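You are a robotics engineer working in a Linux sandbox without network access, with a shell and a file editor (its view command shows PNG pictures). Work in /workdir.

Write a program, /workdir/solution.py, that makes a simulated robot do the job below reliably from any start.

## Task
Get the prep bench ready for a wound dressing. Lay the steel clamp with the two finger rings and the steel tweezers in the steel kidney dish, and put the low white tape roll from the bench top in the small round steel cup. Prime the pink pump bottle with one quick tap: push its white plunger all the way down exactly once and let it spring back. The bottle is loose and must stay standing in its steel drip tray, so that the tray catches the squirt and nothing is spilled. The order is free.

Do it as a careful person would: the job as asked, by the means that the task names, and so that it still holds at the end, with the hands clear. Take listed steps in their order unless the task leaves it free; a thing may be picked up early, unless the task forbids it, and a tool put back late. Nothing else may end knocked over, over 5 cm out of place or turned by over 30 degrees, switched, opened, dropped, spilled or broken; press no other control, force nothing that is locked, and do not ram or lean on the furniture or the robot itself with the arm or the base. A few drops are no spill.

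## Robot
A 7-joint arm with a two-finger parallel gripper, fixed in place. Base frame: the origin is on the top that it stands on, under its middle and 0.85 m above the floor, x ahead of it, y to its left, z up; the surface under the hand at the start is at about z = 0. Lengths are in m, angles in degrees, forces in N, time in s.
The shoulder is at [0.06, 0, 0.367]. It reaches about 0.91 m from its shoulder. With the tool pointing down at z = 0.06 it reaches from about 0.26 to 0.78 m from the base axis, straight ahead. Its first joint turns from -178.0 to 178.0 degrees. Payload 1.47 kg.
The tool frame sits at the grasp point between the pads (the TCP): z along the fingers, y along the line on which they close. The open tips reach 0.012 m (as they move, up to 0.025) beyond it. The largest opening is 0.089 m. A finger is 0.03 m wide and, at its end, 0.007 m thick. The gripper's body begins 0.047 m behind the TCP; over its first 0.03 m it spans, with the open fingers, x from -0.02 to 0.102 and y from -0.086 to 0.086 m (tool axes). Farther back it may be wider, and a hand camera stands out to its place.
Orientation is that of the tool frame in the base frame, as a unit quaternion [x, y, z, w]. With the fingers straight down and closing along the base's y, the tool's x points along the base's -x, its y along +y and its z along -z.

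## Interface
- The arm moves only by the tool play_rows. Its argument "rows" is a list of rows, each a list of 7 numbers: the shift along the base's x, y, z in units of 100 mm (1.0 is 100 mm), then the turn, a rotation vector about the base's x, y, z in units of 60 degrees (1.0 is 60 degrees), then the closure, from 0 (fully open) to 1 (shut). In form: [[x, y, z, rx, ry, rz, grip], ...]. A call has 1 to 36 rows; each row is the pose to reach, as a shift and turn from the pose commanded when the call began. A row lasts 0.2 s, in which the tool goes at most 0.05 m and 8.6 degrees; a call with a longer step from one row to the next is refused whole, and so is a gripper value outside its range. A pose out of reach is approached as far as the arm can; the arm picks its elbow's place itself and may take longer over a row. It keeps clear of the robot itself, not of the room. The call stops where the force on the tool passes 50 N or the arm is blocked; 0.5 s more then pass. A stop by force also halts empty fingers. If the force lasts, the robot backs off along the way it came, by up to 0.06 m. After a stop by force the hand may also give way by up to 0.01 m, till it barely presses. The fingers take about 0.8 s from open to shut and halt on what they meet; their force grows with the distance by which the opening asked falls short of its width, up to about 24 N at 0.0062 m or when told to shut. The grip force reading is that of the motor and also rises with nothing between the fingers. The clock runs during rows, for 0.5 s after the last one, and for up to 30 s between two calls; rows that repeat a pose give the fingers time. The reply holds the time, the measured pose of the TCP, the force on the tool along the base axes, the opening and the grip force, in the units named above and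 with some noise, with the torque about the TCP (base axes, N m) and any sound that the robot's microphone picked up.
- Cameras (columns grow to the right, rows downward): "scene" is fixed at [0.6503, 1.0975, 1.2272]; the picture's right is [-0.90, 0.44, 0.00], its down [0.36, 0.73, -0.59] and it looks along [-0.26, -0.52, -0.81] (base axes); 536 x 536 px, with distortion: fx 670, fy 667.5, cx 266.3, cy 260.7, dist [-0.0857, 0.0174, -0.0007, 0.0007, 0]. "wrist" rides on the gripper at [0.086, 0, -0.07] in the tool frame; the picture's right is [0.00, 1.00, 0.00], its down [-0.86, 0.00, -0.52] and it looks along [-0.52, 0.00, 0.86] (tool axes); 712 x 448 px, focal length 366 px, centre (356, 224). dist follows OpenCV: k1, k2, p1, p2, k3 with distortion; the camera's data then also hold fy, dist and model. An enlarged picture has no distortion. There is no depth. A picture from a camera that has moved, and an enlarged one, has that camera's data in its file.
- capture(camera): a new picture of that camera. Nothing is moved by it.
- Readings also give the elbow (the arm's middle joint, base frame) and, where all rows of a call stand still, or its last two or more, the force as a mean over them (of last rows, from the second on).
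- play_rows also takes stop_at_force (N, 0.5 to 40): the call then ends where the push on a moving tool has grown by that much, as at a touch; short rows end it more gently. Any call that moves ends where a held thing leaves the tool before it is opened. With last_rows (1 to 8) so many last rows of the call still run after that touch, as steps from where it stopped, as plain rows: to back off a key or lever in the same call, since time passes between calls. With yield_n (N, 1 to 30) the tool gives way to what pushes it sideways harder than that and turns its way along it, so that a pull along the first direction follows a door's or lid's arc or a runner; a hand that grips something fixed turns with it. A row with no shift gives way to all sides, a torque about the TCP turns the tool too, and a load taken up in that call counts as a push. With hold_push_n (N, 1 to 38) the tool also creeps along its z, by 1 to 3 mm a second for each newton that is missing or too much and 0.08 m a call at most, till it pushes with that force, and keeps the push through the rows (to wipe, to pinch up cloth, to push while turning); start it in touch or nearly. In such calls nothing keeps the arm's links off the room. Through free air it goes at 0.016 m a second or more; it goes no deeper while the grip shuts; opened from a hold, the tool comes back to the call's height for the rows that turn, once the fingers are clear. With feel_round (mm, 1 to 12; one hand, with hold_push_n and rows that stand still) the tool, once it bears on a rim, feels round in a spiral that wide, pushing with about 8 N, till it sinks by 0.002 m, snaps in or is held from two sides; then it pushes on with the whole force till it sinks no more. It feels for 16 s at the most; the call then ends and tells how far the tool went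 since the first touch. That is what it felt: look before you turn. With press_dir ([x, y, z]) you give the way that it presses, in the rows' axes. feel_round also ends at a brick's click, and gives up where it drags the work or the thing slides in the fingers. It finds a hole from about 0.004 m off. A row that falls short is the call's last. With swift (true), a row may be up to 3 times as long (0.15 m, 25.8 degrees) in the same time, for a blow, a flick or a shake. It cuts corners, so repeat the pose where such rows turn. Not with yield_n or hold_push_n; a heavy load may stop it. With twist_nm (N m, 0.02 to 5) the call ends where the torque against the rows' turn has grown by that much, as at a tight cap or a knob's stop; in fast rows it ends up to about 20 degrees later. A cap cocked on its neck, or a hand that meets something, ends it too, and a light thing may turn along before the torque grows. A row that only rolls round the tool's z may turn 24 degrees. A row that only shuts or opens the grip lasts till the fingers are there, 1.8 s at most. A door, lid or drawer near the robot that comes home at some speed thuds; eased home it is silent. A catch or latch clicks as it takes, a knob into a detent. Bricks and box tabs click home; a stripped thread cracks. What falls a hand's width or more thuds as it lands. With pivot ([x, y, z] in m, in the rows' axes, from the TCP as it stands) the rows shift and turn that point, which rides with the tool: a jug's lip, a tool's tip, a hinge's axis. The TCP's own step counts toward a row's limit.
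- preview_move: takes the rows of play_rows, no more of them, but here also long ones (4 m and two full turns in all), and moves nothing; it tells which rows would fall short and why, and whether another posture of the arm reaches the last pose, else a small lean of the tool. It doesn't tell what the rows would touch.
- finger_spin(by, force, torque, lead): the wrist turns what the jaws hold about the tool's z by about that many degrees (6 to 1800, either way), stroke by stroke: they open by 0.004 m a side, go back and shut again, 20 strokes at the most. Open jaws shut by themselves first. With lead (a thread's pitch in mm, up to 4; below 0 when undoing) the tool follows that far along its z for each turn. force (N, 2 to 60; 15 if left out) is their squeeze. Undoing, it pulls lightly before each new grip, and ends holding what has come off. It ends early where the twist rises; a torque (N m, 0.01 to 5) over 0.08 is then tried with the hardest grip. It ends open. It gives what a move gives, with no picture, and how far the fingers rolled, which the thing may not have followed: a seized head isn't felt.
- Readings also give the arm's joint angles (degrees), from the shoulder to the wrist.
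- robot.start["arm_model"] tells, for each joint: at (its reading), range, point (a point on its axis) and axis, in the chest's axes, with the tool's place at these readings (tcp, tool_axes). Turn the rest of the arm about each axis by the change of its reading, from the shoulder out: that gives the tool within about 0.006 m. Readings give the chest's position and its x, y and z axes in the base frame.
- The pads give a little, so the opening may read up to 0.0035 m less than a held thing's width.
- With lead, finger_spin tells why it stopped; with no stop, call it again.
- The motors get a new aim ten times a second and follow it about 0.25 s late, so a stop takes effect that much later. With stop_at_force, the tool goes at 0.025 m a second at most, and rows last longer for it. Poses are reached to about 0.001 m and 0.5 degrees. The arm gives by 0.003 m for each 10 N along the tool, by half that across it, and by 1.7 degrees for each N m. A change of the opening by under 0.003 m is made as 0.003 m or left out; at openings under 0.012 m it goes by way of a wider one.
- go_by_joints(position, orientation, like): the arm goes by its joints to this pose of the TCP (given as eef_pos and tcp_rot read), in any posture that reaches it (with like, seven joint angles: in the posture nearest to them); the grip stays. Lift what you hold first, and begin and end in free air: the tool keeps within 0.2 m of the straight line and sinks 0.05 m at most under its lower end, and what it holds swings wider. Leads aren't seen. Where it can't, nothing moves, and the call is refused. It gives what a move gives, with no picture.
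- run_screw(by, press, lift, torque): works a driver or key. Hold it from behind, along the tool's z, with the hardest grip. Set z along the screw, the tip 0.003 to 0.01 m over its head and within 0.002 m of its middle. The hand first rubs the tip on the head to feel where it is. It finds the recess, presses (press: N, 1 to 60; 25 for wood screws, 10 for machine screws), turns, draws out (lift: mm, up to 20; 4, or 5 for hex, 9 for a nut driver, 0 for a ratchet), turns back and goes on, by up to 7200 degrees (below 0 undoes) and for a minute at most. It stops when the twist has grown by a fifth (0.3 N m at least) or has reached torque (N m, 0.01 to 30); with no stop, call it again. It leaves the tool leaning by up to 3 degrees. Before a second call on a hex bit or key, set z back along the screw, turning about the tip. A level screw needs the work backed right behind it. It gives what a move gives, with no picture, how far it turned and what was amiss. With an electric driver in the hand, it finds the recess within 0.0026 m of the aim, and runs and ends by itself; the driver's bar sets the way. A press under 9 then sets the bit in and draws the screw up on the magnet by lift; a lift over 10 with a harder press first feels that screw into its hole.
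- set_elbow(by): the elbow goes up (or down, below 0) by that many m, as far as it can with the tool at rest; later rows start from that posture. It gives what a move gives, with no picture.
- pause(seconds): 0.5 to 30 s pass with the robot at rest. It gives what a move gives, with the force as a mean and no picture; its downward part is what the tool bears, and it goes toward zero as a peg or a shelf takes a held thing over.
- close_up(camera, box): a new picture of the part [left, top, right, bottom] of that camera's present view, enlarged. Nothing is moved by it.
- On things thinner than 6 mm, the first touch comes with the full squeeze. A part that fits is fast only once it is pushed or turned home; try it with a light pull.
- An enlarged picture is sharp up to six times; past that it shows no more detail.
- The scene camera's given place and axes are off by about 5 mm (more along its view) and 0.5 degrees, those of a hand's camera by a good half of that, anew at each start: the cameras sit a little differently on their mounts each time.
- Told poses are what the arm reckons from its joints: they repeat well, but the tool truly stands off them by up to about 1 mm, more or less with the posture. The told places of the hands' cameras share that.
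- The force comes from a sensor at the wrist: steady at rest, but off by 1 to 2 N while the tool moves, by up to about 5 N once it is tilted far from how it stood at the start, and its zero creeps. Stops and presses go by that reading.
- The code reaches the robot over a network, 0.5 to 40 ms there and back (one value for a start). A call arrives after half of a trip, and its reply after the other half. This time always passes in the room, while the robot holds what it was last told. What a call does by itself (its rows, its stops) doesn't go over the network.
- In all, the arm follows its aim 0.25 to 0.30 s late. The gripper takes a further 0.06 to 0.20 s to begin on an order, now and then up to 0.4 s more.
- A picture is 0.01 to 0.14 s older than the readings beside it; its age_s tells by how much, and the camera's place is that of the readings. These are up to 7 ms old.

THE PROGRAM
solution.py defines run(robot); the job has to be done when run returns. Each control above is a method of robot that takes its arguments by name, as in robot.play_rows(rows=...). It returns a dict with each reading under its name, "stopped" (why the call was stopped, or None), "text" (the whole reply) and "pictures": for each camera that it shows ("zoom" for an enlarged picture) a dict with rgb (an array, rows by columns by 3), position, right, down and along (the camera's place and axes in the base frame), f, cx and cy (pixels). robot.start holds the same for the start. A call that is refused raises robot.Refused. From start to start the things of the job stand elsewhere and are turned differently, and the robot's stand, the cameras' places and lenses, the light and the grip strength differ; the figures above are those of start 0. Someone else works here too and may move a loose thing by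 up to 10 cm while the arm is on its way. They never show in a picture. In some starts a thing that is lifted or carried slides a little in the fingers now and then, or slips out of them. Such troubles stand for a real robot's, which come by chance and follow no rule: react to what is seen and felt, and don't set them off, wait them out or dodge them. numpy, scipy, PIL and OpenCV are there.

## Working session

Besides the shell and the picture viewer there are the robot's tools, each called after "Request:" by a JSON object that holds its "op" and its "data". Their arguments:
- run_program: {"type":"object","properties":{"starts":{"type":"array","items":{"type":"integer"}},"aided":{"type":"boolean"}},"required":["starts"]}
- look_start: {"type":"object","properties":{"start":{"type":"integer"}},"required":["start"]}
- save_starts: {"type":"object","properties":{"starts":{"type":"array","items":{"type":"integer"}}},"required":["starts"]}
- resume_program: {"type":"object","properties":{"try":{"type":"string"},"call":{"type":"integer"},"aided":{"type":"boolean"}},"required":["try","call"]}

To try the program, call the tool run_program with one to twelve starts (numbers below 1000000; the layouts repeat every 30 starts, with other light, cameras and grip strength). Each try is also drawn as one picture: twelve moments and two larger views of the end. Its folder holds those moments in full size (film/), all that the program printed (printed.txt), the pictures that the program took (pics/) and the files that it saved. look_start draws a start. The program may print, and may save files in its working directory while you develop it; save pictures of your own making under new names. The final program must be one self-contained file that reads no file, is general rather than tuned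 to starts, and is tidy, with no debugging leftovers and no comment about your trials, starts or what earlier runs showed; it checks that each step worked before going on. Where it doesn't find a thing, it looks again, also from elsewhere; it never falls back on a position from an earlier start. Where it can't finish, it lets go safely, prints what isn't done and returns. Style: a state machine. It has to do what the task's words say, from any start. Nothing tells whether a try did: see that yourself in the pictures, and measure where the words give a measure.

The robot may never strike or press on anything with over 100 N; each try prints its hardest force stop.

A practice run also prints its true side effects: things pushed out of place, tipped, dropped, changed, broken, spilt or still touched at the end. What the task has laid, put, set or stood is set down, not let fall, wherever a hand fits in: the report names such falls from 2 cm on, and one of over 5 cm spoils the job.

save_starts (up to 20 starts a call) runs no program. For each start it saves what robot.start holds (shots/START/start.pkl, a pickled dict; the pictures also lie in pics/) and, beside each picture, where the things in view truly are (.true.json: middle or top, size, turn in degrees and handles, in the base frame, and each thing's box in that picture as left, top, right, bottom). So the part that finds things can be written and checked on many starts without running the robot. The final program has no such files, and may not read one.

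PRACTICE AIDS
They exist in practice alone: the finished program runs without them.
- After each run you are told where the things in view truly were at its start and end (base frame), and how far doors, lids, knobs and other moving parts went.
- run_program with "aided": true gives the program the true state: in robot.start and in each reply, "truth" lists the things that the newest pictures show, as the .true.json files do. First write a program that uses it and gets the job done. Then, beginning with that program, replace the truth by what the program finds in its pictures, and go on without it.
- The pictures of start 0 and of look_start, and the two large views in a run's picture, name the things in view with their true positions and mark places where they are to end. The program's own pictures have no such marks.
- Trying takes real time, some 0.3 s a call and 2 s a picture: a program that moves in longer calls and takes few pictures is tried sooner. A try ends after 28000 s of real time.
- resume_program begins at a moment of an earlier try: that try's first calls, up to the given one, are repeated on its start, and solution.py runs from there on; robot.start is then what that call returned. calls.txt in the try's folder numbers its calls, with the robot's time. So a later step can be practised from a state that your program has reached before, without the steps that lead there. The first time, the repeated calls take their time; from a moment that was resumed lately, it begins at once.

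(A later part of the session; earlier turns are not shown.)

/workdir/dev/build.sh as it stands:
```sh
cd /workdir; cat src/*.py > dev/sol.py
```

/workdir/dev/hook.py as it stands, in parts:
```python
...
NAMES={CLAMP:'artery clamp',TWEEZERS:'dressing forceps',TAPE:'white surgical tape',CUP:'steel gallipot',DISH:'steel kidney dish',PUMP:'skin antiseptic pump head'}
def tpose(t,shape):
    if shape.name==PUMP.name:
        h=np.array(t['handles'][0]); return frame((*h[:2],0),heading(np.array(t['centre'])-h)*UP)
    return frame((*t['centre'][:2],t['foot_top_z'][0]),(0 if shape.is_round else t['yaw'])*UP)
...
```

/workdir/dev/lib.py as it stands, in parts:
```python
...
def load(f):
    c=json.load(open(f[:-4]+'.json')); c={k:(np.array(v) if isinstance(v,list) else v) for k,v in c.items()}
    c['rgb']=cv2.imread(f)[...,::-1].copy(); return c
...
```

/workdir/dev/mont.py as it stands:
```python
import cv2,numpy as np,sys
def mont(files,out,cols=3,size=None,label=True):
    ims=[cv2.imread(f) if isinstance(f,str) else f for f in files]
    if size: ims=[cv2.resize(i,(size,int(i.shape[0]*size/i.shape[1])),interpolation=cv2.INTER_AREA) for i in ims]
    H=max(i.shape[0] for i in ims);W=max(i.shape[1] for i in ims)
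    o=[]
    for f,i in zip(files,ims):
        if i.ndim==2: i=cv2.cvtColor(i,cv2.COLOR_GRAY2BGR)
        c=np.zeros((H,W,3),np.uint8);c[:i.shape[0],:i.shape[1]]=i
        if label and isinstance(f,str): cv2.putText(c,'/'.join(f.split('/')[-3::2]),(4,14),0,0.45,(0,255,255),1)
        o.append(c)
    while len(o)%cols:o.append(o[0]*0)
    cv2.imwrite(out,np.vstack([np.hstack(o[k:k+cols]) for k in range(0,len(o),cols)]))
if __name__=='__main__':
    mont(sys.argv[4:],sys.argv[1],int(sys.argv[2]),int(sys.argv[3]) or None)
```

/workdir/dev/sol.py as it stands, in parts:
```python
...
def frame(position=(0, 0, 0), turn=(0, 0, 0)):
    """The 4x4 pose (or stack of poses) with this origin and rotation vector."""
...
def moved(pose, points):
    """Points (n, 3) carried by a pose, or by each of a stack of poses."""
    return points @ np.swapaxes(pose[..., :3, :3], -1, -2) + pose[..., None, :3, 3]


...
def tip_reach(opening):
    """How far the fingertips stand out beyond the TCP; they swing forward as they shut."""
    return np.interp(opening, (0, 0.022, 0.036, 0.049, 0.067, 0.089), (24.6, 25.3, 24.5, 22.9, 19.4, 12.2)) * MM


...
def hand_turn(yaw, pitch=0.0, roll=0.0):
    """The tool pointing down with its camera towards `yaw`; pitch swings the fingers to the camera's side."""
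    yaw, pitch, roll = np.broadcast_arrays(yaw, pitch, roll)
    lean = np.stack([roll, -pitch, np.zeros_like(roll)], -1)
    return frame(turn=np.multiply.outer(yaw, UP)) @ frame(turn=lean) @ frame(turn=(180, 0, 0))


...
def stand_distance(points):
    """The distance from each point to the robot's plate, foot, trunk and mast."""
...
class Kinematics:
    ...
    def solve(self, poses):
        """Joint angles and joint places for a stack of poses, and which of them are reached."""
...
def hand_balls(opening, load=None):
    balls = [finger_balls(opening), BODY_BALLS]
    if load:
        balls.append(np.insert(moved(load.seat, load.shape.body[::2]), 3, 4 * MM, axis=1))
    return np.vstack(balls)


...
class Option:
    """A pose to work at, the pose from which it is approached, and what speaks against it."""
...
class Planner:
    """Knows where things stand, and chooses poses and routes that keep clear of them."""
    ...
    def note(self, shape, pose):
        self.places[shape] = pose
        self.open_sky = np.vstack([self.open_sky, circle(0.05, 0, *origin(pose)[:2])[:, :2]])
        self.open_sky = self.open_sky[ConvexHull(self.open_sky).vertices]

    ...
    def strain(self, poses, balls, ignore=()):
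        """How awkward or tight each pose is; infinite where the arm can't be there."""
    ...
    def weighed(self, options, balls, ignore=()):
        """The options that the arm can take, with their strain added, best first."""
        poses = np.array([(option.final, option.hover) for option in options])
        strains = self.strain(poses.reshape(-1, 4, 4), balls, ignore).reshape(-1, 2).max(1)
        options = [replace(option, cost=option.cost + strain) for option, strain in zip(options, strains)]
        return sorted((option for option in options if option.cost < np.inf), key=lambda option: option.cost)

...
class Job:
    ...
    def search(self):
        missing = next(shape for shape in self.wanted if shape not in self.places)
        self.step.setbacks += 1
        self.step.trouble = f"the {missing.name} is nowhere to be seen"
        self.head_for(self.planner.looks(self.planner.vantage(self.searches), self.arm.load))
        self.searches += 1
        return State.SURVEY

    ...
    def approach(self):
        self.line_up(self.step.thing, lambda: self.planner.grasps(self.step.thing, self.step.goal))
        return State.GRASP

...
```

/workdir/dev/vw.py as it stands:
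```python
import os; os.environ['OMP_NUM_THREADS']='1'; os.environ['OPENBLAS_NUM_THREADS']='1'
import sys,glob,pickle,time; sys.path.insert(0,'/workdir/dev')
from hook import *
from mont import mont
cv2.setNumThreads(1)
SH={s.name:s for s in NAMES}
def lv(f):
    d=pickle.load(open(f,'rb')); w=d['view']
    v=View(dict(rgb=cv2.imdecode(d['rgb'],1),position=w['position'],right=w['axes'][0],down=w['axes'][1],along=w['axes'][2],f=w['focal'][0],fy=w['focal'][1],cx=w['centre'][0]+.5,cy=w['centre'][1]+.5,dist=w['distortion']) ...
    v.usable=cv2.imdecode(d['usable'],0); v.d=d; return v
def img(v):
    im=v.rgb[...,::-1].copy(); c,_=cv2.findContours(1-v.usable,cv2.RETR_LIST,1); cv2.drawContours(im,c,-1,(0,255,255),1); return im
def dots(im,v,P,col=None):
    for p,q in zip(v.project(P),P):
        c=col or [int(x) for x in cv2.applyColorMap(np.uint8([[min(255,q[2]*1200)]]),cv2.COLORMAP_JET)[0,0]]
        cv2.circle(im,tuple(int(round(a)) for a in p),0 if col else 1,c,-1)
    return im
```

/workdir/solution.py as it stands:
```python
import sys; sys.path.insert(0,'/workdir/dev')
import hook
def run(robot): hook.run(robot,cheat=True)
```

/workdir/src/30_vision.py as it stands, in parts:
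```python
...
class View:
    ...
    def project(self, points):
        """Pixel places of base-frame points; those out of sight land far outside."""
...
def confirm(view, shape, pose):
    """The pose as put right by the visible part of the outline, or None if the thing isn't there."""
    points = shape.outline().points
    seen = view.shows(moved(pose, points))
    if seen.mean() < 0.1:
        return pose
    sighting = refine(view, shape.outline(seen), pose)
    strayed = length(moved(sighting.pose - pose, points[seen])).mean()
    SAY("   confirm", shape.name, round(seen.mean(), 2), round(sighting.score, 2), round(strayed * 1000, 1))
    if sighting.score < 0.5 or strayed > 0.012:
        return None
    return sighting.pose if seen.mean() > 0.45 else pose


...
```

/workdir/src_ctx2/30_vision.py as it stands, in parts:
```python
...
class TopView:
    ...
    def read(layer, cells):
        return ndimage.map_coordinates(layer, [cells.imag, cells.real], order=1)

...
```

```bash
cd /workdir && sed -i 's/cheat=True/cheat=False/' solution.py && cat > dev/sm.py <<'E'
import sys,re,numpy as np
for d in sys.argv[1:]:
    L=open(d+'/log.txt').read().splitlines(); g=lambda k:[l.strip() for l in L if l.strip().startswith(k)]
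    print('==',d[5:],*g('END'),*g('TAP'),*[l[0]+l.split()[1] for l in L for l in[l.strip()] if l.startswith(('TOUCH','WIDTH'))])
    st=''; o=[]; worst=0
    for l in L:
        l=l.strip()
        if l.startswith('STATE'): st=l.split()[1]
        if l.startswith('note') and 'err' in l:
            e=np.hypot(*[float(x) for x in re.search(r'err \[(.*?)\]',l)[1].split()[:2]])
            if e>(30 if st=='survey' else 7): o.append(f'{st} {l}')
        if l.startswith('spot') and (eval(l[l.index('['):])+[0])[0]<0.5 and st not in('carry','aim'): o.append(f'{st} {l}')
        if l.startswith('confirm') and (float(l.split()[-2])<0.62 or float(l.split()[-1])>7): o.append(f'{st} {l}')
        if l.startswith('lies_in') and max([0]+[a for a,b in eval(l[l.index('['):]) if b<4])<0.55: o.append(l)
        if l.startswith('SETBACK'): o.append(l[:130])
        if l.startswith('TRUTH') and st in('inspect','approach','aim','survey'): o.append(f'{st} {l}')
    for l in o: print('   ',l)
E
```

```text
(no output)
```

Request:
{"op": "run_program", "data": {"starts": [10,14,18,19], "aided": true}}

```text
start 10: the program ran to its end; ended at 217 s after 155 calls; force stops 0; side effects: none; picture: runs/014_start10/film.png
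truly, at the start (base frame, m): artery clamp middle [0.218, 0.356, 0.003], turned 113.0 degrees; steel kidney dish middle [0.332, 0.638, 0.019], turned -138.0 degrees; dressing forceps middle [0.387, 0.369, 0.004], turned -135.0 degrees; white surgical tape middle [0.343, 0.494, 0.013], turned -71.0 degrees; steel gallipot middle [0.232, 0.504, 0.021], turned -130.0 degrees; skin antiseptic pump head middle [0.587, 0.602, 0.188], slid to -0.0 (shut 0.0, open 0.018)
truly, at the end (base frame, m): artery clamp middle [0.326, 0.625, 0.013], turned -133.0 degrees; steel kidney dish middle [0.327, 0.639, 0.019], turned -140.0 degrees; dressing forceps middle [0.323, 0.64, 0.007], turned -137.0 degrees; white surgical tape middle [0.232, 0.504, 0.017], turned -77.0 degrees; steel gallipot middle [0.232, 0.504, 0.021], turned -130.0 degrees; skin antiseptic pump head middle [0.587, 0.602, 0.188], slid to -0.0 (shut 0.0, open 0.018); skin antiseptic pump middle [0.601, 0.615, 0.082], turned -45.0 degrees; steel instrument tray middle [0.58, 0.594, 0.012], turned 45.0 degrees; beige surgical tape middle [0.488, 0.403, 0.013], turned -45.0 degrees; specimen pot cap middle [0.452, 0.778, 0.063], turned 45.0 degrees; specimen pot middle [0.452, 0.778, 0.033], turned 45.0 degrees; dermatoscope button middle [0.557, 0.9, 0.1], slid to -0.0 (shut 0.0, open 0.004)
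truly, parts that move: skin antiseptic pump head slides from 0 (shut) to 18 (open) mm: -0 at the start, -0 to 18 on the way, -0 at the end; dosing pump start key slides from 0 (shut) to 4 (open) mm: -0 at the start, -0 to -0 on the way, -0 at the end; saline tank lid turns from 0 (shut) to 105 (open) degrees: -0 at the start, -0 to -0 on the way, -0 at the end; dermatoscope button slides from 0 (shut) to 4 (open) mm: -0 at the start, -0 to -0 on the way, -0 at the end; top dressing drawer slides from 0 (shut) to 400 (open) mm: 0 at the start, 0 to 0 on the way, 0 at the end; vortex speed dial turns from 0 (shut) to 200 (open) degrees: 0 at the start, 0 to 0 on the way, 0 at the end; top drug drawer slides from 0 (shut) to 400 (open) mm: 0 at the start, 0 to 0 on the way, 0 at the end; label print key slides from 0 (shut) to 4 (open) mm: -0 at the start, -0 to -0 on the way, -0 at the end
Done: lay the tweezers in the kidney dish.
Done: lay the clamp in the kidney dish.
Done: put the white tape roll in the steel cup.
Done: prime the pump bottle.

start 14: the program ran to its end; ended at 208 s after 167 calls; force stops 0; side effects: none; picture: runs/014_start14/film.png
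truly, at the start (base frame, m): artery clamp middle [0.257, 0.206, 0.003], turned -171.0 degrees; steel kidney dish middle [0.297, 0.519, 0.019], turned -136.0 degrees; dressing forceps middle [0.368, 0.306, 0.004], turned 8.0 degrees; white surgical tape middle [0.317, 0.404, 0.013], turned -2.0 degrees; steel gallipot middle [0.153, 0.378, 0.021], turned 49.0 degrees; skin antiseptic pump head middle [0.552, 0.566, 0.188], slid to -0.0 (shut 0.0, open 0.018)
truly, at the end (base frame, m): artery clamp middle [0.291, 0.509, 0.013], turned -132.0 degrees; steel kidney dish middle [0.294, 0.523, 0.019], turned -135.0 degrees; dressing forceps middle [0.291, 0.525, 0.007], turned 44.0 degrees; white surgical tape middle [0.153, 0.378, 0.017], turned -2.0 degrees; steel gallipot middle [0.153, 0.378, 0.021], turned 49.0 degrees; skin antiseptic pump head middle [0.552, 0.567, 0.188], slid to -0.0 (shut 0.0, open 0.018); skin antiseptic pump middle [0.566, 0.58, 0.082], turned -45.0 degrees; steel instrument tray middle [0.544, 0.559, 0.012], turned 45.0 degrees; beige surgical tape middle [0.452, 0.368, 0.013], turned -45.0 degrees; specimen pot cap middle [0.417, 0.743, 0.063], turned 45.0 degrees; specimen pot middle [0.417, 0.743, 0.033], turned 45.0 degrees
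truly, parts that move: skin antiseptic pump head slides from 0 (shut) to 18 (open) mm: -0 at the start, -0 to 16.7 on the way, -0 at the end; dermatoscope button slides from 0 (shut) to 4 (open) mm: -0 at the start, -0 to -0 on the way, -0 at the end; vortex speed dial turns from 0 (shut) to 200 (open) degrees: 0 at the start, 0 to 0 on the way, 0 at the end; top dressing drawer slides from 0 (shut) to 400 (open) mm: 0 at the start, 0 to 0 on the way, 0 at the end; top drug drawer slides from 0 (shut) to 400 (open) mm: 0 at the start, 0 to 0 on the way, 0 at the end; vortex mixer switch turns from -7 (shut) to 7 (open) degrees: -7 at the start, -7 to -7 on the way, -7 at the end; analyser run key slides from 0 (shut) to 4 (open) mm: -0 at the start, -0 to -0 on the way, -0 at the end
Done: lay the tweezers in the kidney dish.
Done: lay the clamp in the kidney dish.
Done: put the white tape roll in the steel cup.
Done: prime the pump bottle.

start 18: the program ran to its end; ended at 216 s after 160 calls; force stops 0; side effects: none; picture: runs/014_start18/film.png
truly, at the start (base frame, m): artery clamp middle [0.267, -0.004, 0.003], turned -101.0 degrees; steel kidney dish middle [0.621, 0.186, 0.019], turned 22.0 degrees; dressing forceps middle [0.518, 0.016, 0.004], turned -78.0 degrees; white surgical tape middle [0.398, -0.075, 0.013], turned -40.0 degrees; steel gallipot middle [0.404, 0.291, 0.021], turned -109.0 degrees; skin antiseptic pump head middle [0.841, 0.01, 0.188], slid to -0.0 (shut 0.0, open 0.018); saline tank lid middle [0.594, 0.562, 0.323], turned to -0.0 degrees (shut 0.0, open 105.0); chlorhexidine bottle middle [0.476, 0.551, 0.595], turned -3.0 degrees; dosing pump start key middle [0.645, 0.466, 0.14], slid to -0.0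 (shut 0.0, open 0.004); electrode box middle [0.355, 0.561, 0.585], turned -1.0 degrees; vortex speed dial middle [0.352, 0.375, 0.046], turned to 0.0 degrees (shut 0.0, open 200.0); one percent lidocaine vial middle [0.35, 0.21, 0.03], turned 10.0 degrees; hand rub bottle middle [0.586, 0.565, 0.61], turned 11.0 degrees; dosing pump volume dial middle [0.495, 0.53, 0.1], turned to 0.0 degrees (shut 0.0, open 240.0); vortex mixer switch middle [0.298, 0.379, 0.046], turned to -7.0 degrees (shut -7.0, open 7.0); two percent lidocaine vial middle [0.28, 0.26, 0.03], turned -10.0 degrees
truly, at the end (base frame, m): artery clamp middle [0.608, 0.196, 0.012], turned -165.0 degrees; steel kidney dish middle [0.622, 0.188, 0.019], turned 23.0 degrees; dressing forceps middle [0.625, 0.187, 0.007], turned -156.0 degrees; white surgical tape middle [0.404, 0.29, 0.017], turned -49.0 degrees; steel gallipot middle [0.404, 0.291, 0.021], turned -109.0 degrees; skin antiseptic pump head middle [0.841, 0.01, 0.188], slid to -0.0 (shut 0.0, open 0.018); skin antiseptic pump middle [0.86, 0.01, 0.082], turned -90.0 degrees; steel instrument tray middle [0.83, 0.01, 0.012], turned 0.0 degrees; specimen pot cap middle [0.87, 0.23, 0.063], turned 0.0 degrees; beige surgical tape middle [0.63, -0.06, 0.013], turned -90.0 degrees; specimen pot middle [0.87, 0.23, 0.033], turned 0.0 degrees; dermatoscope button middle [1.03, 0.242, 0.1], slid to -0.0 (shut 0.0, open 0.004); dermatoscope middle [1.03, 0.26, 0.089], turned 0.0 degrees
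truly, parts that move: skin antiseptic pump head slides from 0 (shut) to 18 (open) mm: -0 at the start, -0 to 17.3 on the way, -0 at the end; saline tank lid turns from 0 (shut) to 105 (open) degrees: -0 at the start, -0 to -0 on the way, -0 at the end; dosing pump start key slides from 0 (shut) to 4 (open) mm: -0 at the start, -0 to -0 on the way, -0 at the end; vortex speed dial turns from 0 (shut) to 200 (open) degrees: 0 at the start, 0 to 0 on the way, 0 at the end; dosing pump volume dial turns from 0 (shut) to 240 (open) degrees: 0 at the start, 0 to 0 on the way, 0 at the end; vortex mixer switch turns from -7 (shut) to 7 (open) degrees: -7 at the start, -7 to -7 on the way, -7 at the end; top dressing drawer slides from 0 (shut) to 400 (open) mm: 0 at the start, 0 to 0 on the way, 0 at the end; top drug drawer slides from 0 (shut) to 400 (open) mm: 0 at the start, 0 to 0 on the way, 0 at the end
Done: lay the tweezers in the kidney dish.
Done: lay the clamp in the kidney dish.
Done: put the white tape roll in the steel cup.
Done: prime the pump bottle.

start 19: the program ran to its end; ended at 220 s after 161 calls; force stops 0; side effects: none; picture: runs/014_start19/film.png
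truly, at the start (base frame, m): artery clamp middle [0.22, 0.249, 0.003], turned 138.0 degrees; steel kidney dish middle [0.259, 0.484, 0.019], turned 24.0 degrees; dressing forceps middle [0.298, 0.348, 0.004], turned 58.0 degrees; white surgical tape middle [0.45, 0.403, 0.013], turned -170.0 degrees; steel gallipot middle [0.035, 0.406, 0.021], turned 34.0 degrees; skin antiseptic pump head middle [0.587, 0.531, 0.188], slid to -0.0 (shut 0.0, open 0.018); beige surgical tape middle [0.488, 0.333, 0.013], turned -45.0 degrees
truly, at the end (base frame, m): artery clamp middle [0.249, 0.484, 0.014], turned -160.0 degrees; steel kidney dish middle [0.262, 0.481, 0.019], turned 22.0 degrees; dressing forceps middle [0.264, 0.479, 0.007], turned 22.0 degrees; white surgical tape middle [0.036, 0.405, 0.017], turned 137.0 degrees; steel gallipot middle [0.035, 0.406, 0.021], turned 34.0 degrees; skin antiseptic pump head middle [0.587, 0.531, 0.188], slid to -0.0 (shut 0.0, open 0.018); skin antiseptic pump middle [0.601, 0.545, 0.082], turned -45.0 degrees; steel instrument tray middle [0.58, 0.523, 0.012], turned 45.0 degrees; specimen pot cap middle [0.452, 0.707, 0.063], turned 45.0 degrees; beige surgical tape middle [0.488, 0.333, 0.013], turned -45.0 degrees; specimen pot middle [0.452, 0.707, 0.033], turned 45.0 degrees; dermatoscope middle [0.544, 0.842, 0.089], turned 45.0 degrees
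truly, parts that move: skin antiseptic pump head slides from 0 (shut) to 18 (open) mm: -0 at the start, -0 to 18 on the way, -0 at the end; dosing pump start key slides from 0 (shut) to 4 (open) mm: -0 at the start, -0 to -0 on the way, -0 at the end; vortex speed dial turns from 0 (shut) to 200 (open) degrees: 0 at the start, 0 to 0 on the way, 0 at the end; vortex mixer switch turns from -7 (shut) to 7 (open) degrees: -7 at the start, -7 to -7 on the way, -7 at the end; dosing pump volume dial turns from 0 (shut) to 240 (open) degrees: 0 at the start, 0 to 0 on the way, 0 at the end; analyser run key slides from 0 (shut) to 4 (open) mm: -0 at the start, -0 to -0 on the way, -0 at the end; dermatoscope button slides from 0 (shut) to 4 (open) mm: -0 at the start, -0 to -0 on the way, -0 at the end
Done: lay the tweezers in the kidney dish.
Done: lay the clamp in the kidney dish.
Done: put the white tape roll in the steel cup.
Done: prime the pump bottle.
```

```bash
cd /workdir && python3 dev/sm.py runs/014_*; grep -h -E "survey " runs/014_*/log.txt | grep -v STATE | cut -c1-90; grep -h -A7 "STATE tap" runs/014_start14/log.txt runs/014_start18/log.txt | cut -c1-200
```

```text
== 014_start10 END 217.4 cpu 165 TAP [ -0.8  -0.7 -20.6] 23.9 0 T-1.6 W0.0148 T-0.6 T-0.7 W0.0151 T7.5 T-inf W0.044 T-inf
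    aim confirm pump bottle 0.26 0.79 7.2
    lies_in tweezers []
== 014_start14 END 207.9 cpu 159 TAP [  0.5  -0.3 -17.9] 28.6 2 T-0.2 W0.0149 T1.6 T-0.1 W0.0151 T8.5 T-inf W0.0451 T-inf
    approach spot clamp []
    set_down confirm kidney dish 0.44 0.6 4.5
== 014_start18 END 215.9 cpu 158 TAP [ -0.7  -0.4 -18. ] 26.7 2 T0.2 W0.0148 T2.3 T0.3 W0.0216 T9.4 T-inf W0.0444 T-inf
== 014_start19 END 219.8 cpu 135 TAP [  0.5  -1.8 -19.3] 28.0 0 T-0.2 W0.0148 T1.8 T-0.8 W0.0224 T8.9 T-inf W0.0445 T-inf
    carry confirm steel cup 0.55 0.91 7.2
   survey pump bottle [[], [(0.65)]]
   survey kidney dish [[], [(0.83)]]
   survey steel cup [[], [(0.86)]]
   survey white tape roll [[(0.94)], [(0.95)]]
   survey clamp [[], [(0.68)]]
   survey tweezers [[(0.85), (0.47), (0.46)], [(0.78), (0.7), (0.66)]]
   survey pump bottle [[(0.5)], [(0.58)]]
   survey kidney dish [[(0.86)], [(0.73)]]
   survey steel cup [[], [(0.81)]]
   survey white tape roll [[(0.9)], [(0.94)]]
   survey clamp [[(0.81)], [(0.64)]]
   survey tweezers [[(0.85)], [(0.55), (0.48)]]
   survey pump bottle [[], [(0.62)]]
   survey kidney dish [[(0.53)], [(0.71)]]
   survey steel cup [[(0.56)], [(0.84)]]
   survey white tape roll [[(0.64)], [(0.95)]]
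   survey clamp [[], [(0.61)]]
   survey tweezers [[(0.91), (0.54), (0.52)], [(0.9), (0.65), (0.64)]]
   survey pump bottle [[], [(0.62)]]
   survey kidney dish [[], [(0.8)]]
   survey steel cup [[], [(0.84)]]
   survey white tape roll [[(0.95)], [(0.97)]]
   survey clamp [[], [(0.68)]]
   survey tweezers [[(0.68), (0.64), (0.56)], [(0.93)]]
STATE tap pump bottle
  play_rows n=1 t=184.7 p=[0.5635, 0.5779, 0.2089] F=[-3.0, -4.7, 28.6] w=0.0 q=[62, 49, -16, 83, 32, 14, -22]  
   TAP [  0.5  -0.3 -17.9] 28.6 2
  play_rows n=3 t=186.6 p=[0.5637, 0.5795, 0.2576] F=[0.6, -0.3, -0.5] w=0.0 q=[65, 45, -21, 80, 30, 24, -19]  
  play_rows n=1 t=187.3 p=[0.5634, 0.5771, 0.2755] F=[0.8, -0.2, -0.5] w=0.0 q=[66, 44, -22, 80, 29, 26, -17]  
STATE check_pump pump bottle
  set_elbow n=0 t=188.3 p=[0.5633, 0.5776, 0.2772] F=[0.9, -0.3, -0.4] w=0.0 q=[59, 42, -13, 81, 18, 24, -11]  SHORT
  play_rows n=6 t=190.9 p=[0.505, 0.5131, 0.3489] F=[0.9, -0.4, -0.5] w=0.0888 q=[65, 22, -18, 98, 11, 32, -7]  
--
STATE tap pump bottle
  play_rows n=1 t=189.7 p=[0.8558, 0.0139, 0.2088] F=[-1.8, -0.6, 26.7] w=0.0 q=[12, 54, -14, 72, 26, 18, -17]  
   TAP [ -0.7  -0.4 -18. ] 26.7 2
  play_rows n=3 t=191.7 p=[0.8571, 0.0136, 0.2582] F=[-0.1, -0.6, -0.3] w=0.0 q=[13, 52, -19, 68, 26, 28, -15]  
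  play_rows n=1 t=192.5 p=[0.8555, 0.0149, 0.2754] F=[0.1, -1.4, -0.6] w=0.0 q=[14, 50, -20, 69, 25, 30, -13]  
STATE check_pump pump bottle
  set_elbow n=0 t=193.5 p=[0.8558, 0.0143, 0.2758] F=[0.2, -0.5, 0.0] w=0.0 q=[8, 48, -10, 70, 13, 28, -7]  SHORT
  play_rows n=6 t=196.2 p=[0.7695, 0.0128, 0.3494] F=[0.5, -0.9, -0.2] w=0.0884 q=[11, 27, -13, 90, 10, 34, -6]  
```

View /workdir/runs/014_start14/film.png

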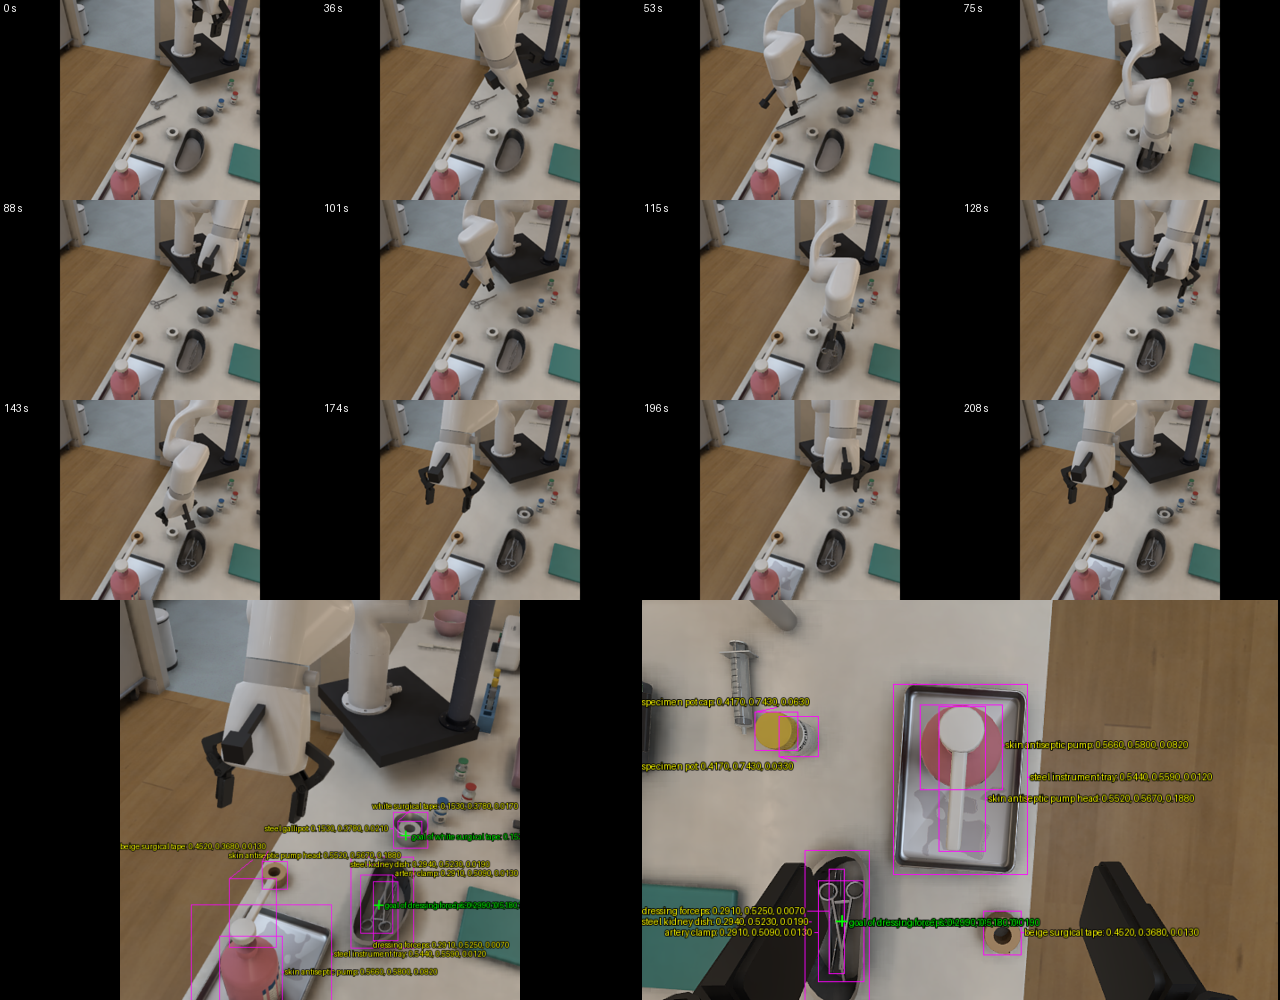

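```bash
cd /workdir && sed -i 's/sighting.score < 0.5 or strayed/sighting.score < 0.42 or strayed/' src/30_vision.py && sh dev/build.sh && grep -E "TRUTH artery|plan|SETBACK|WIDTH|note clamp" runs/013_start16/log.txt | sed -n 6,34p | cut -c1-130 && cat > /tmp/t.py <<'E'
import sys; sys.path.insert(0,'/workdir/dev')
from vw import *
F=[f for f in sorted(glob.glob('runs/013_start16/views/*approach.pkl'))][1:3]
o=[cv2.resize(img(lv(f)),None,fx=.7,fy=.7) for f in F]
v=lv('runs/013_start16/views/001_survey.pkl'); p=v.project(np.array([0.11,0.15,0.03])).astype(int); o.append(cv2.resize(img(v)[max(0,p[1]-157):p[1]+157,p[0]-125:p[0]+125],(250,o[0].shape[0])))
cv2.imwrite('dev/a.png',np.hstack(o))
E
python3 /tmp/t.py
```

```text
   plan [0.345 0.551 0.03 ] [ 76. -10.  -0.] 5.7
   plan [0.345 0.551 0.03 ] [ 76. -10.  -0.] 5.7
   note clamp [0.112 0.151 0.   ] 113 err [0. 0. 0.] 0 view 16
   note clamp [0.112 0.151 0.   ] 113 err [0. 0. 0.] 0 view 19
   plan [0.154 0.107 0.027] [  3. -30.  -0.] 28.3
   plan [0.154 0.107 0.027] [  3. -30.  -0.] 28.3
   WIDTH 0.0252
SETBACK grasp clamp stopped in row 3: the held thing left the tool; the commanded pose is now the measured one
   note clamp [0.168 0.107 0.   ] 0 err [ 56.4 -43.6   0. ] -113 view 19
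   TRUTH artery clamp [0.112, 0.151, 0.003] -> [0.112, 0.156, 0.003] 109.0 0
   note clamp [0.112 0.156 0.   ] 109 err [0. 0. 0.] 0 view 23
   note clamp [0.112 0.156 0.   ] 109 err [0. 0. 0.] 0 view 26
   plan [0.15  0.109 0.027] [ -1. -30.  -0.] 29.4
   plan [0.15  0.109 0.027] [ -1. -30.  -0.] 29.4
   WIDTH 0.0252
SETBACK grasp clamp stopped in row 3: the held thing left the tool; the commanded pose is now the measured one
   note clamp [0.164 0.109 0.   ] 0 err [ 52.5 -47.4   0. ] -109 view 26
   TRUTH artery clamp [0.112, 0.156, 0.003] -> [0.11, 0.16, 0.003] 108.0 0
   note clamp [0.11 0.16 0.  ] 108 err [0. 0. 0.] 0 view 30
   note clamp [0.11 0.16 0.  ] 108 err [0. 0. 0.] 0 view 33
   plan [0.148 0.112 0.027] [ -2. -30.  -0.] 31.8
   plan [0.148 0.112 0.027] [ -2. -30.  -0.] 31.8
   WIDTH 0.0252
SETBACK grasp clamp stopped in row 2: the force on the tool passed its limit at 50 N (the readings are from after the stop); the c
   note clamp [0.151 0.113 0.   ] 0 err [ 40.8 -47.3   0. ] -108 view 33
   TRUTH artery clamp [0.11, 0.16, 0.003] -> [0.101, 0.16, 0.003] 109.0 0
   note clamp [0.101 0.16  0.   ] 109 err [0. 0. 0.] 0 view 37
   note clamp [0.101 0.16  0.   ] 109 err [0. 0. 0.] 0 view 40
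   plan [0.143 0.113 0.027] [ -1. -38.  -0.] 38.1
```

View /workdir/dev/a.png

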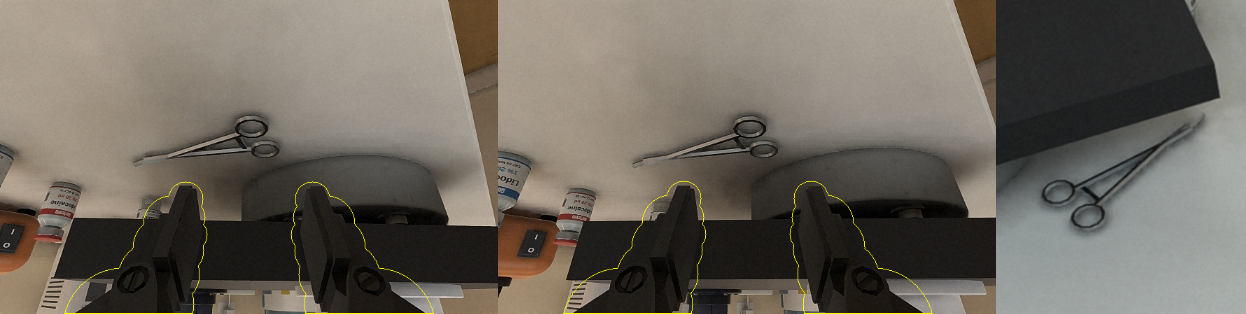

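```bash
cd /workdir && cat > /tmp/t.py <<'E'
import sys; sys.path.insert(0,'/workdir/dev')
from vw import *
s=pickle.load(open('shots/16/start.pkl','rb')); P=Planner(s); d=lv('runs/013_start16/views/001_survey.pkl').d
for sh in NAMES:
    if sh is not TWEEZERS: P.note(sh,tpose(d['truth'][NAMES[sh]],sh))
P.clutter=np.load('runs/013_start16/clutter.npy'); T=P.places[CLAMP]; print(P.kinematics.limits.tolist())
for name,spot in dict(V=(-0.03,0,0),behind=(-0.02,-0.017,0),between=(-0.056,0,0),ring=(-0.0555,-0.0173,0),ring2=(-0.0555,0.0173,0),behind2=(-0.02,0.017,0)).items():
    p=moved(T,np.array([spot]))[0]; O=[]
    for yaw in range(-180,180,15):
        for pitch in(-45,-38,-30,-20,40,50,60):
            f=frame(p)@hand_turn(yaw,pitch)@frame((np.sign(pitch)*0.015,0,-tip_reach(0))); O.append(Option(f,f@frame(-0.05*UP),0,(yaw,pitch)))
    B=hand_balls(0); O=P.weighed(O,B,[CLAMP])
    print(name,p.round(3),[(o.opening,round(o.cost,1).item(),round(1000*(stand_distance(moved(o.final,B[:,:3]))-B[:,3]).min())) for o in O[:6]])
    if O: print('   ',P.kinematics.solve(O[0].final[None])[0].round())
E
python3 /tmp/t.py; grep -B6 "passed its limit" runs/013_start16/log.txt | cut -c1-170 | head -8;  grep -B6 -m1 "left the tool" runs/013_start16/log.txt | cut -c1-170
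```

```text
[[-175.0, 175.0], [-116.0, 118.0], [-175.0, 175.0], [-3.0, 181.0], [-175.0, 175.0], [-95.0, 178.0], [-175.0, 175.0]]
V [0.124 0.123 0.   ] []
behind [0.135 0.139 0.   ] [((0, -38), 11.3, 18), ((0, -45), 13.3, 24), ((-15, -45), 17.2, 19), ((15, -45), 17.6, 19)]
    [[ 39.  23.   1. 160.  42.  36.  -3.]]
between [0.134 0.099 0.   ] [((0, -38), 19.2, 17), ((0, -45), 19.3, 23), ((-15, -45), 19.7, 18), ((15, -45), 23.1, 18)]
    [[ 32.  22.   1. 164.  37.  33.  -6.]]
ring [0.15  0.107 0.   ] [((0, -38), 5.8, 28), ((-15, -38), 5.9, 25), ((15, -38), 6.8, 25), ((0, -30), 9.6, 22), ((-15, -45), 11.2, 32), ((0, -45), 11.5, 33)]
    [[ 30.  23.   1. 161.  33.  35.  -3.]]
ring2 [0.118 0.093 0.   ] []
behind2 [0.104 0.126 0.   ] []
STATE grasp clamp
  play_rows n=25 t=122.1 p=[0.1474, 0.1128, 0.0272] F=[0.3, 0.2, 1.4] w=0.05 q=[56, 20, -14, 165, 57, 30, -14] stopped in row 23: the force on the tool changed by as much
   TOUCH 0.0
  play_rows n=1 t=122.9 p=[0.1472, 0.1123, 0.0285] F=[-0.3, -0.1, 0.7] w=0.05 q=[57, 20, -14, 166, 56, 31, -13]  
  play_rows n=1 t=124.2 p=[0.1484, 0.113, 0.0301] F=[1.3, 0.0, 4.3] w=0.0252 q=[57, 19, -15, 166, 56, 31, -12]  
   WIDTH 0.0252
  play_rows n=5 t=125.1 p=[0.1508, 0.1127, 0.035] F=[-0.1, -0.3, 0.1] w=0.0 q=[57, 18, -16, 166, 53, 31, -11] stopped in row 2: the force on the tool passed its limit at 
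SETBACK grasp clamp stopped in row 2: the force on the tool passed its limit at 50 N (the readings are from after the stop); the commanded pose is now the measured one
STATE grasp clamp
  play_rows n=25 t=66.9 p=[0.1543, 0.1074, 0.0273] F=[-0.1, 0.1, 0.7] w=0.05 q=[32, 19, 4, 166, 38, 25, -4] stopped in row 22: the force on the tool changed by as much as
   TOUCH 0.1
  play_rows n=1 t=67.7 p=[0.1538, 0.1075, 0.0286] F=[0.3, -0.1, 0.4] w=0.05 q=[32, 19, 4, 166, 37, 25, -4]  
  play_rows n=1 t=68.8 p=[0.1546, 0.1074, 0.03] F=[0.4, 1.2, 4.1] w=0.0252 q=[33, 18, 4, 166, 37, 26, -3]  
   WIDTH 0.0252
  play_rows n=5 t=69.7 p=[0.1684, 0.1074, 0.0538] F=[-0.2, 0.1, 0.2] w=0.0 q=[34, 11, -1, 167, 28, 32, 2] stopped in row 3: the held thing left the tool; the commanded po
```

```bash
cd /workdir && sed -i "s/T=P.places\[CLAMP\]; print(P.kinematics.limits.tolist())/T=P.places[CLAMP]; sd=stand_distance(P.clutter); print(np.histogram(sd,[0,.005,.01,.015,.02,.03,.05,.08])[0]); P.clutter=P.clutter[sd>0.025]/" /tmp/t.py && cat >> /tmp/t.py <<'E'
p=moved(T,np.array([(-0.03,0,0)]))[0]
for yaw in(150,165,180,195):
    f=frame(p)@hand_turn(yaw,50)@frame((0.015,0,-tip_reach(0))); a,j,ok=P.kinematics.solve(f[None]); c=moved(f,B[:,:3]); g=stand_distance(c)-B[:,3]; print(yaw,a.round(),ok,g.min().round(3),B[g.argmin()],(c[:,2]-B[:,3])[B[:,3]>.01].min().round(3),P.strain(f[None],B,[CLAMP]))
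E
python3 /tmp/t.py
```

```text
[2772  604  592  272  325   64   79]
V [0.124 0.123 0.   ] [((0, -38), 8.0, 10), ((0, -45), 11.5, 16), ((-15, -45), 15.7, 9), ((15, -45), 15.8, 9)]
    [[ 39.  22.   1. 163.  44.  34.  -6.]]
behind [0.135 0.139 0.   ] [((0, -38), 3.6, 18), ((15, -38), 6.9, 11), ((-15, -38), 6.9, 11), ((0, -30), 7.2, 11), ((0, -45), 9.6, 24), ((-15, -45), 10.6, 19)]
    [[ 39.  23.   1. 160.  42.  36.  -3.]]
between [0.134 0.099 0.   ] [((0, -38), 4.2, 17), ((15, -38), 8.0, 10), ((-15, -38), 8.4, 10), ((0, -45), 9.8, 23), ((0, -30), 9.8, 10), ((-15, -45), 10.9, 18)]
    [[ 32.  22.   1. 164.  37.  33.  -6.]]
ring [0.15  0.107 0.   ] [((0, -38), 1.8, 28), ((15, -38), 2.2, 25), ((-15, -38), 2.4, 25), ((0, -30), 2.4, 22), ((15, -30), 4.1, 15), ((-15, -30), 4.5, 15)]
    [[ 30.  23.   1. 161.  33.  35.  -3.]]
ring2 [0.118 0.093 0.   ] [((0, -45), 13.0, 13), ((15, -45), 20.9, 5), ((-15, -45), 21.0, 5)]
    [[ 28.  26.   1. 161.  32.  39.  -5.]]
behind2 [0.104 0.126 0.   ] []
150 [[ 16.  30.   1. 160.  54.  43. 170.]] [ True] 0.005 [ 0.    -0.03  -0.07   0.027] 0.03 [14.8434709]
165 [[ 23.  30.   1. 156.  42.  45. 174.]] [False] 0.015 [ 0.     -0.038  -0.0424  0.014 ] 0.03 [inf]
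180 [[ 30.  31.   0. 153.  32.  46. 177.]] [False] 0.02 [ 0.      0.014  -0.0274  0.015 ] 0.03 [inf]
195 [[ 38.  32.   0. 150.  24.  48. 179.]] [False] 0.015 [ 0.      0.038  -0.0424  0.014 ] 0.03 [inf]
```

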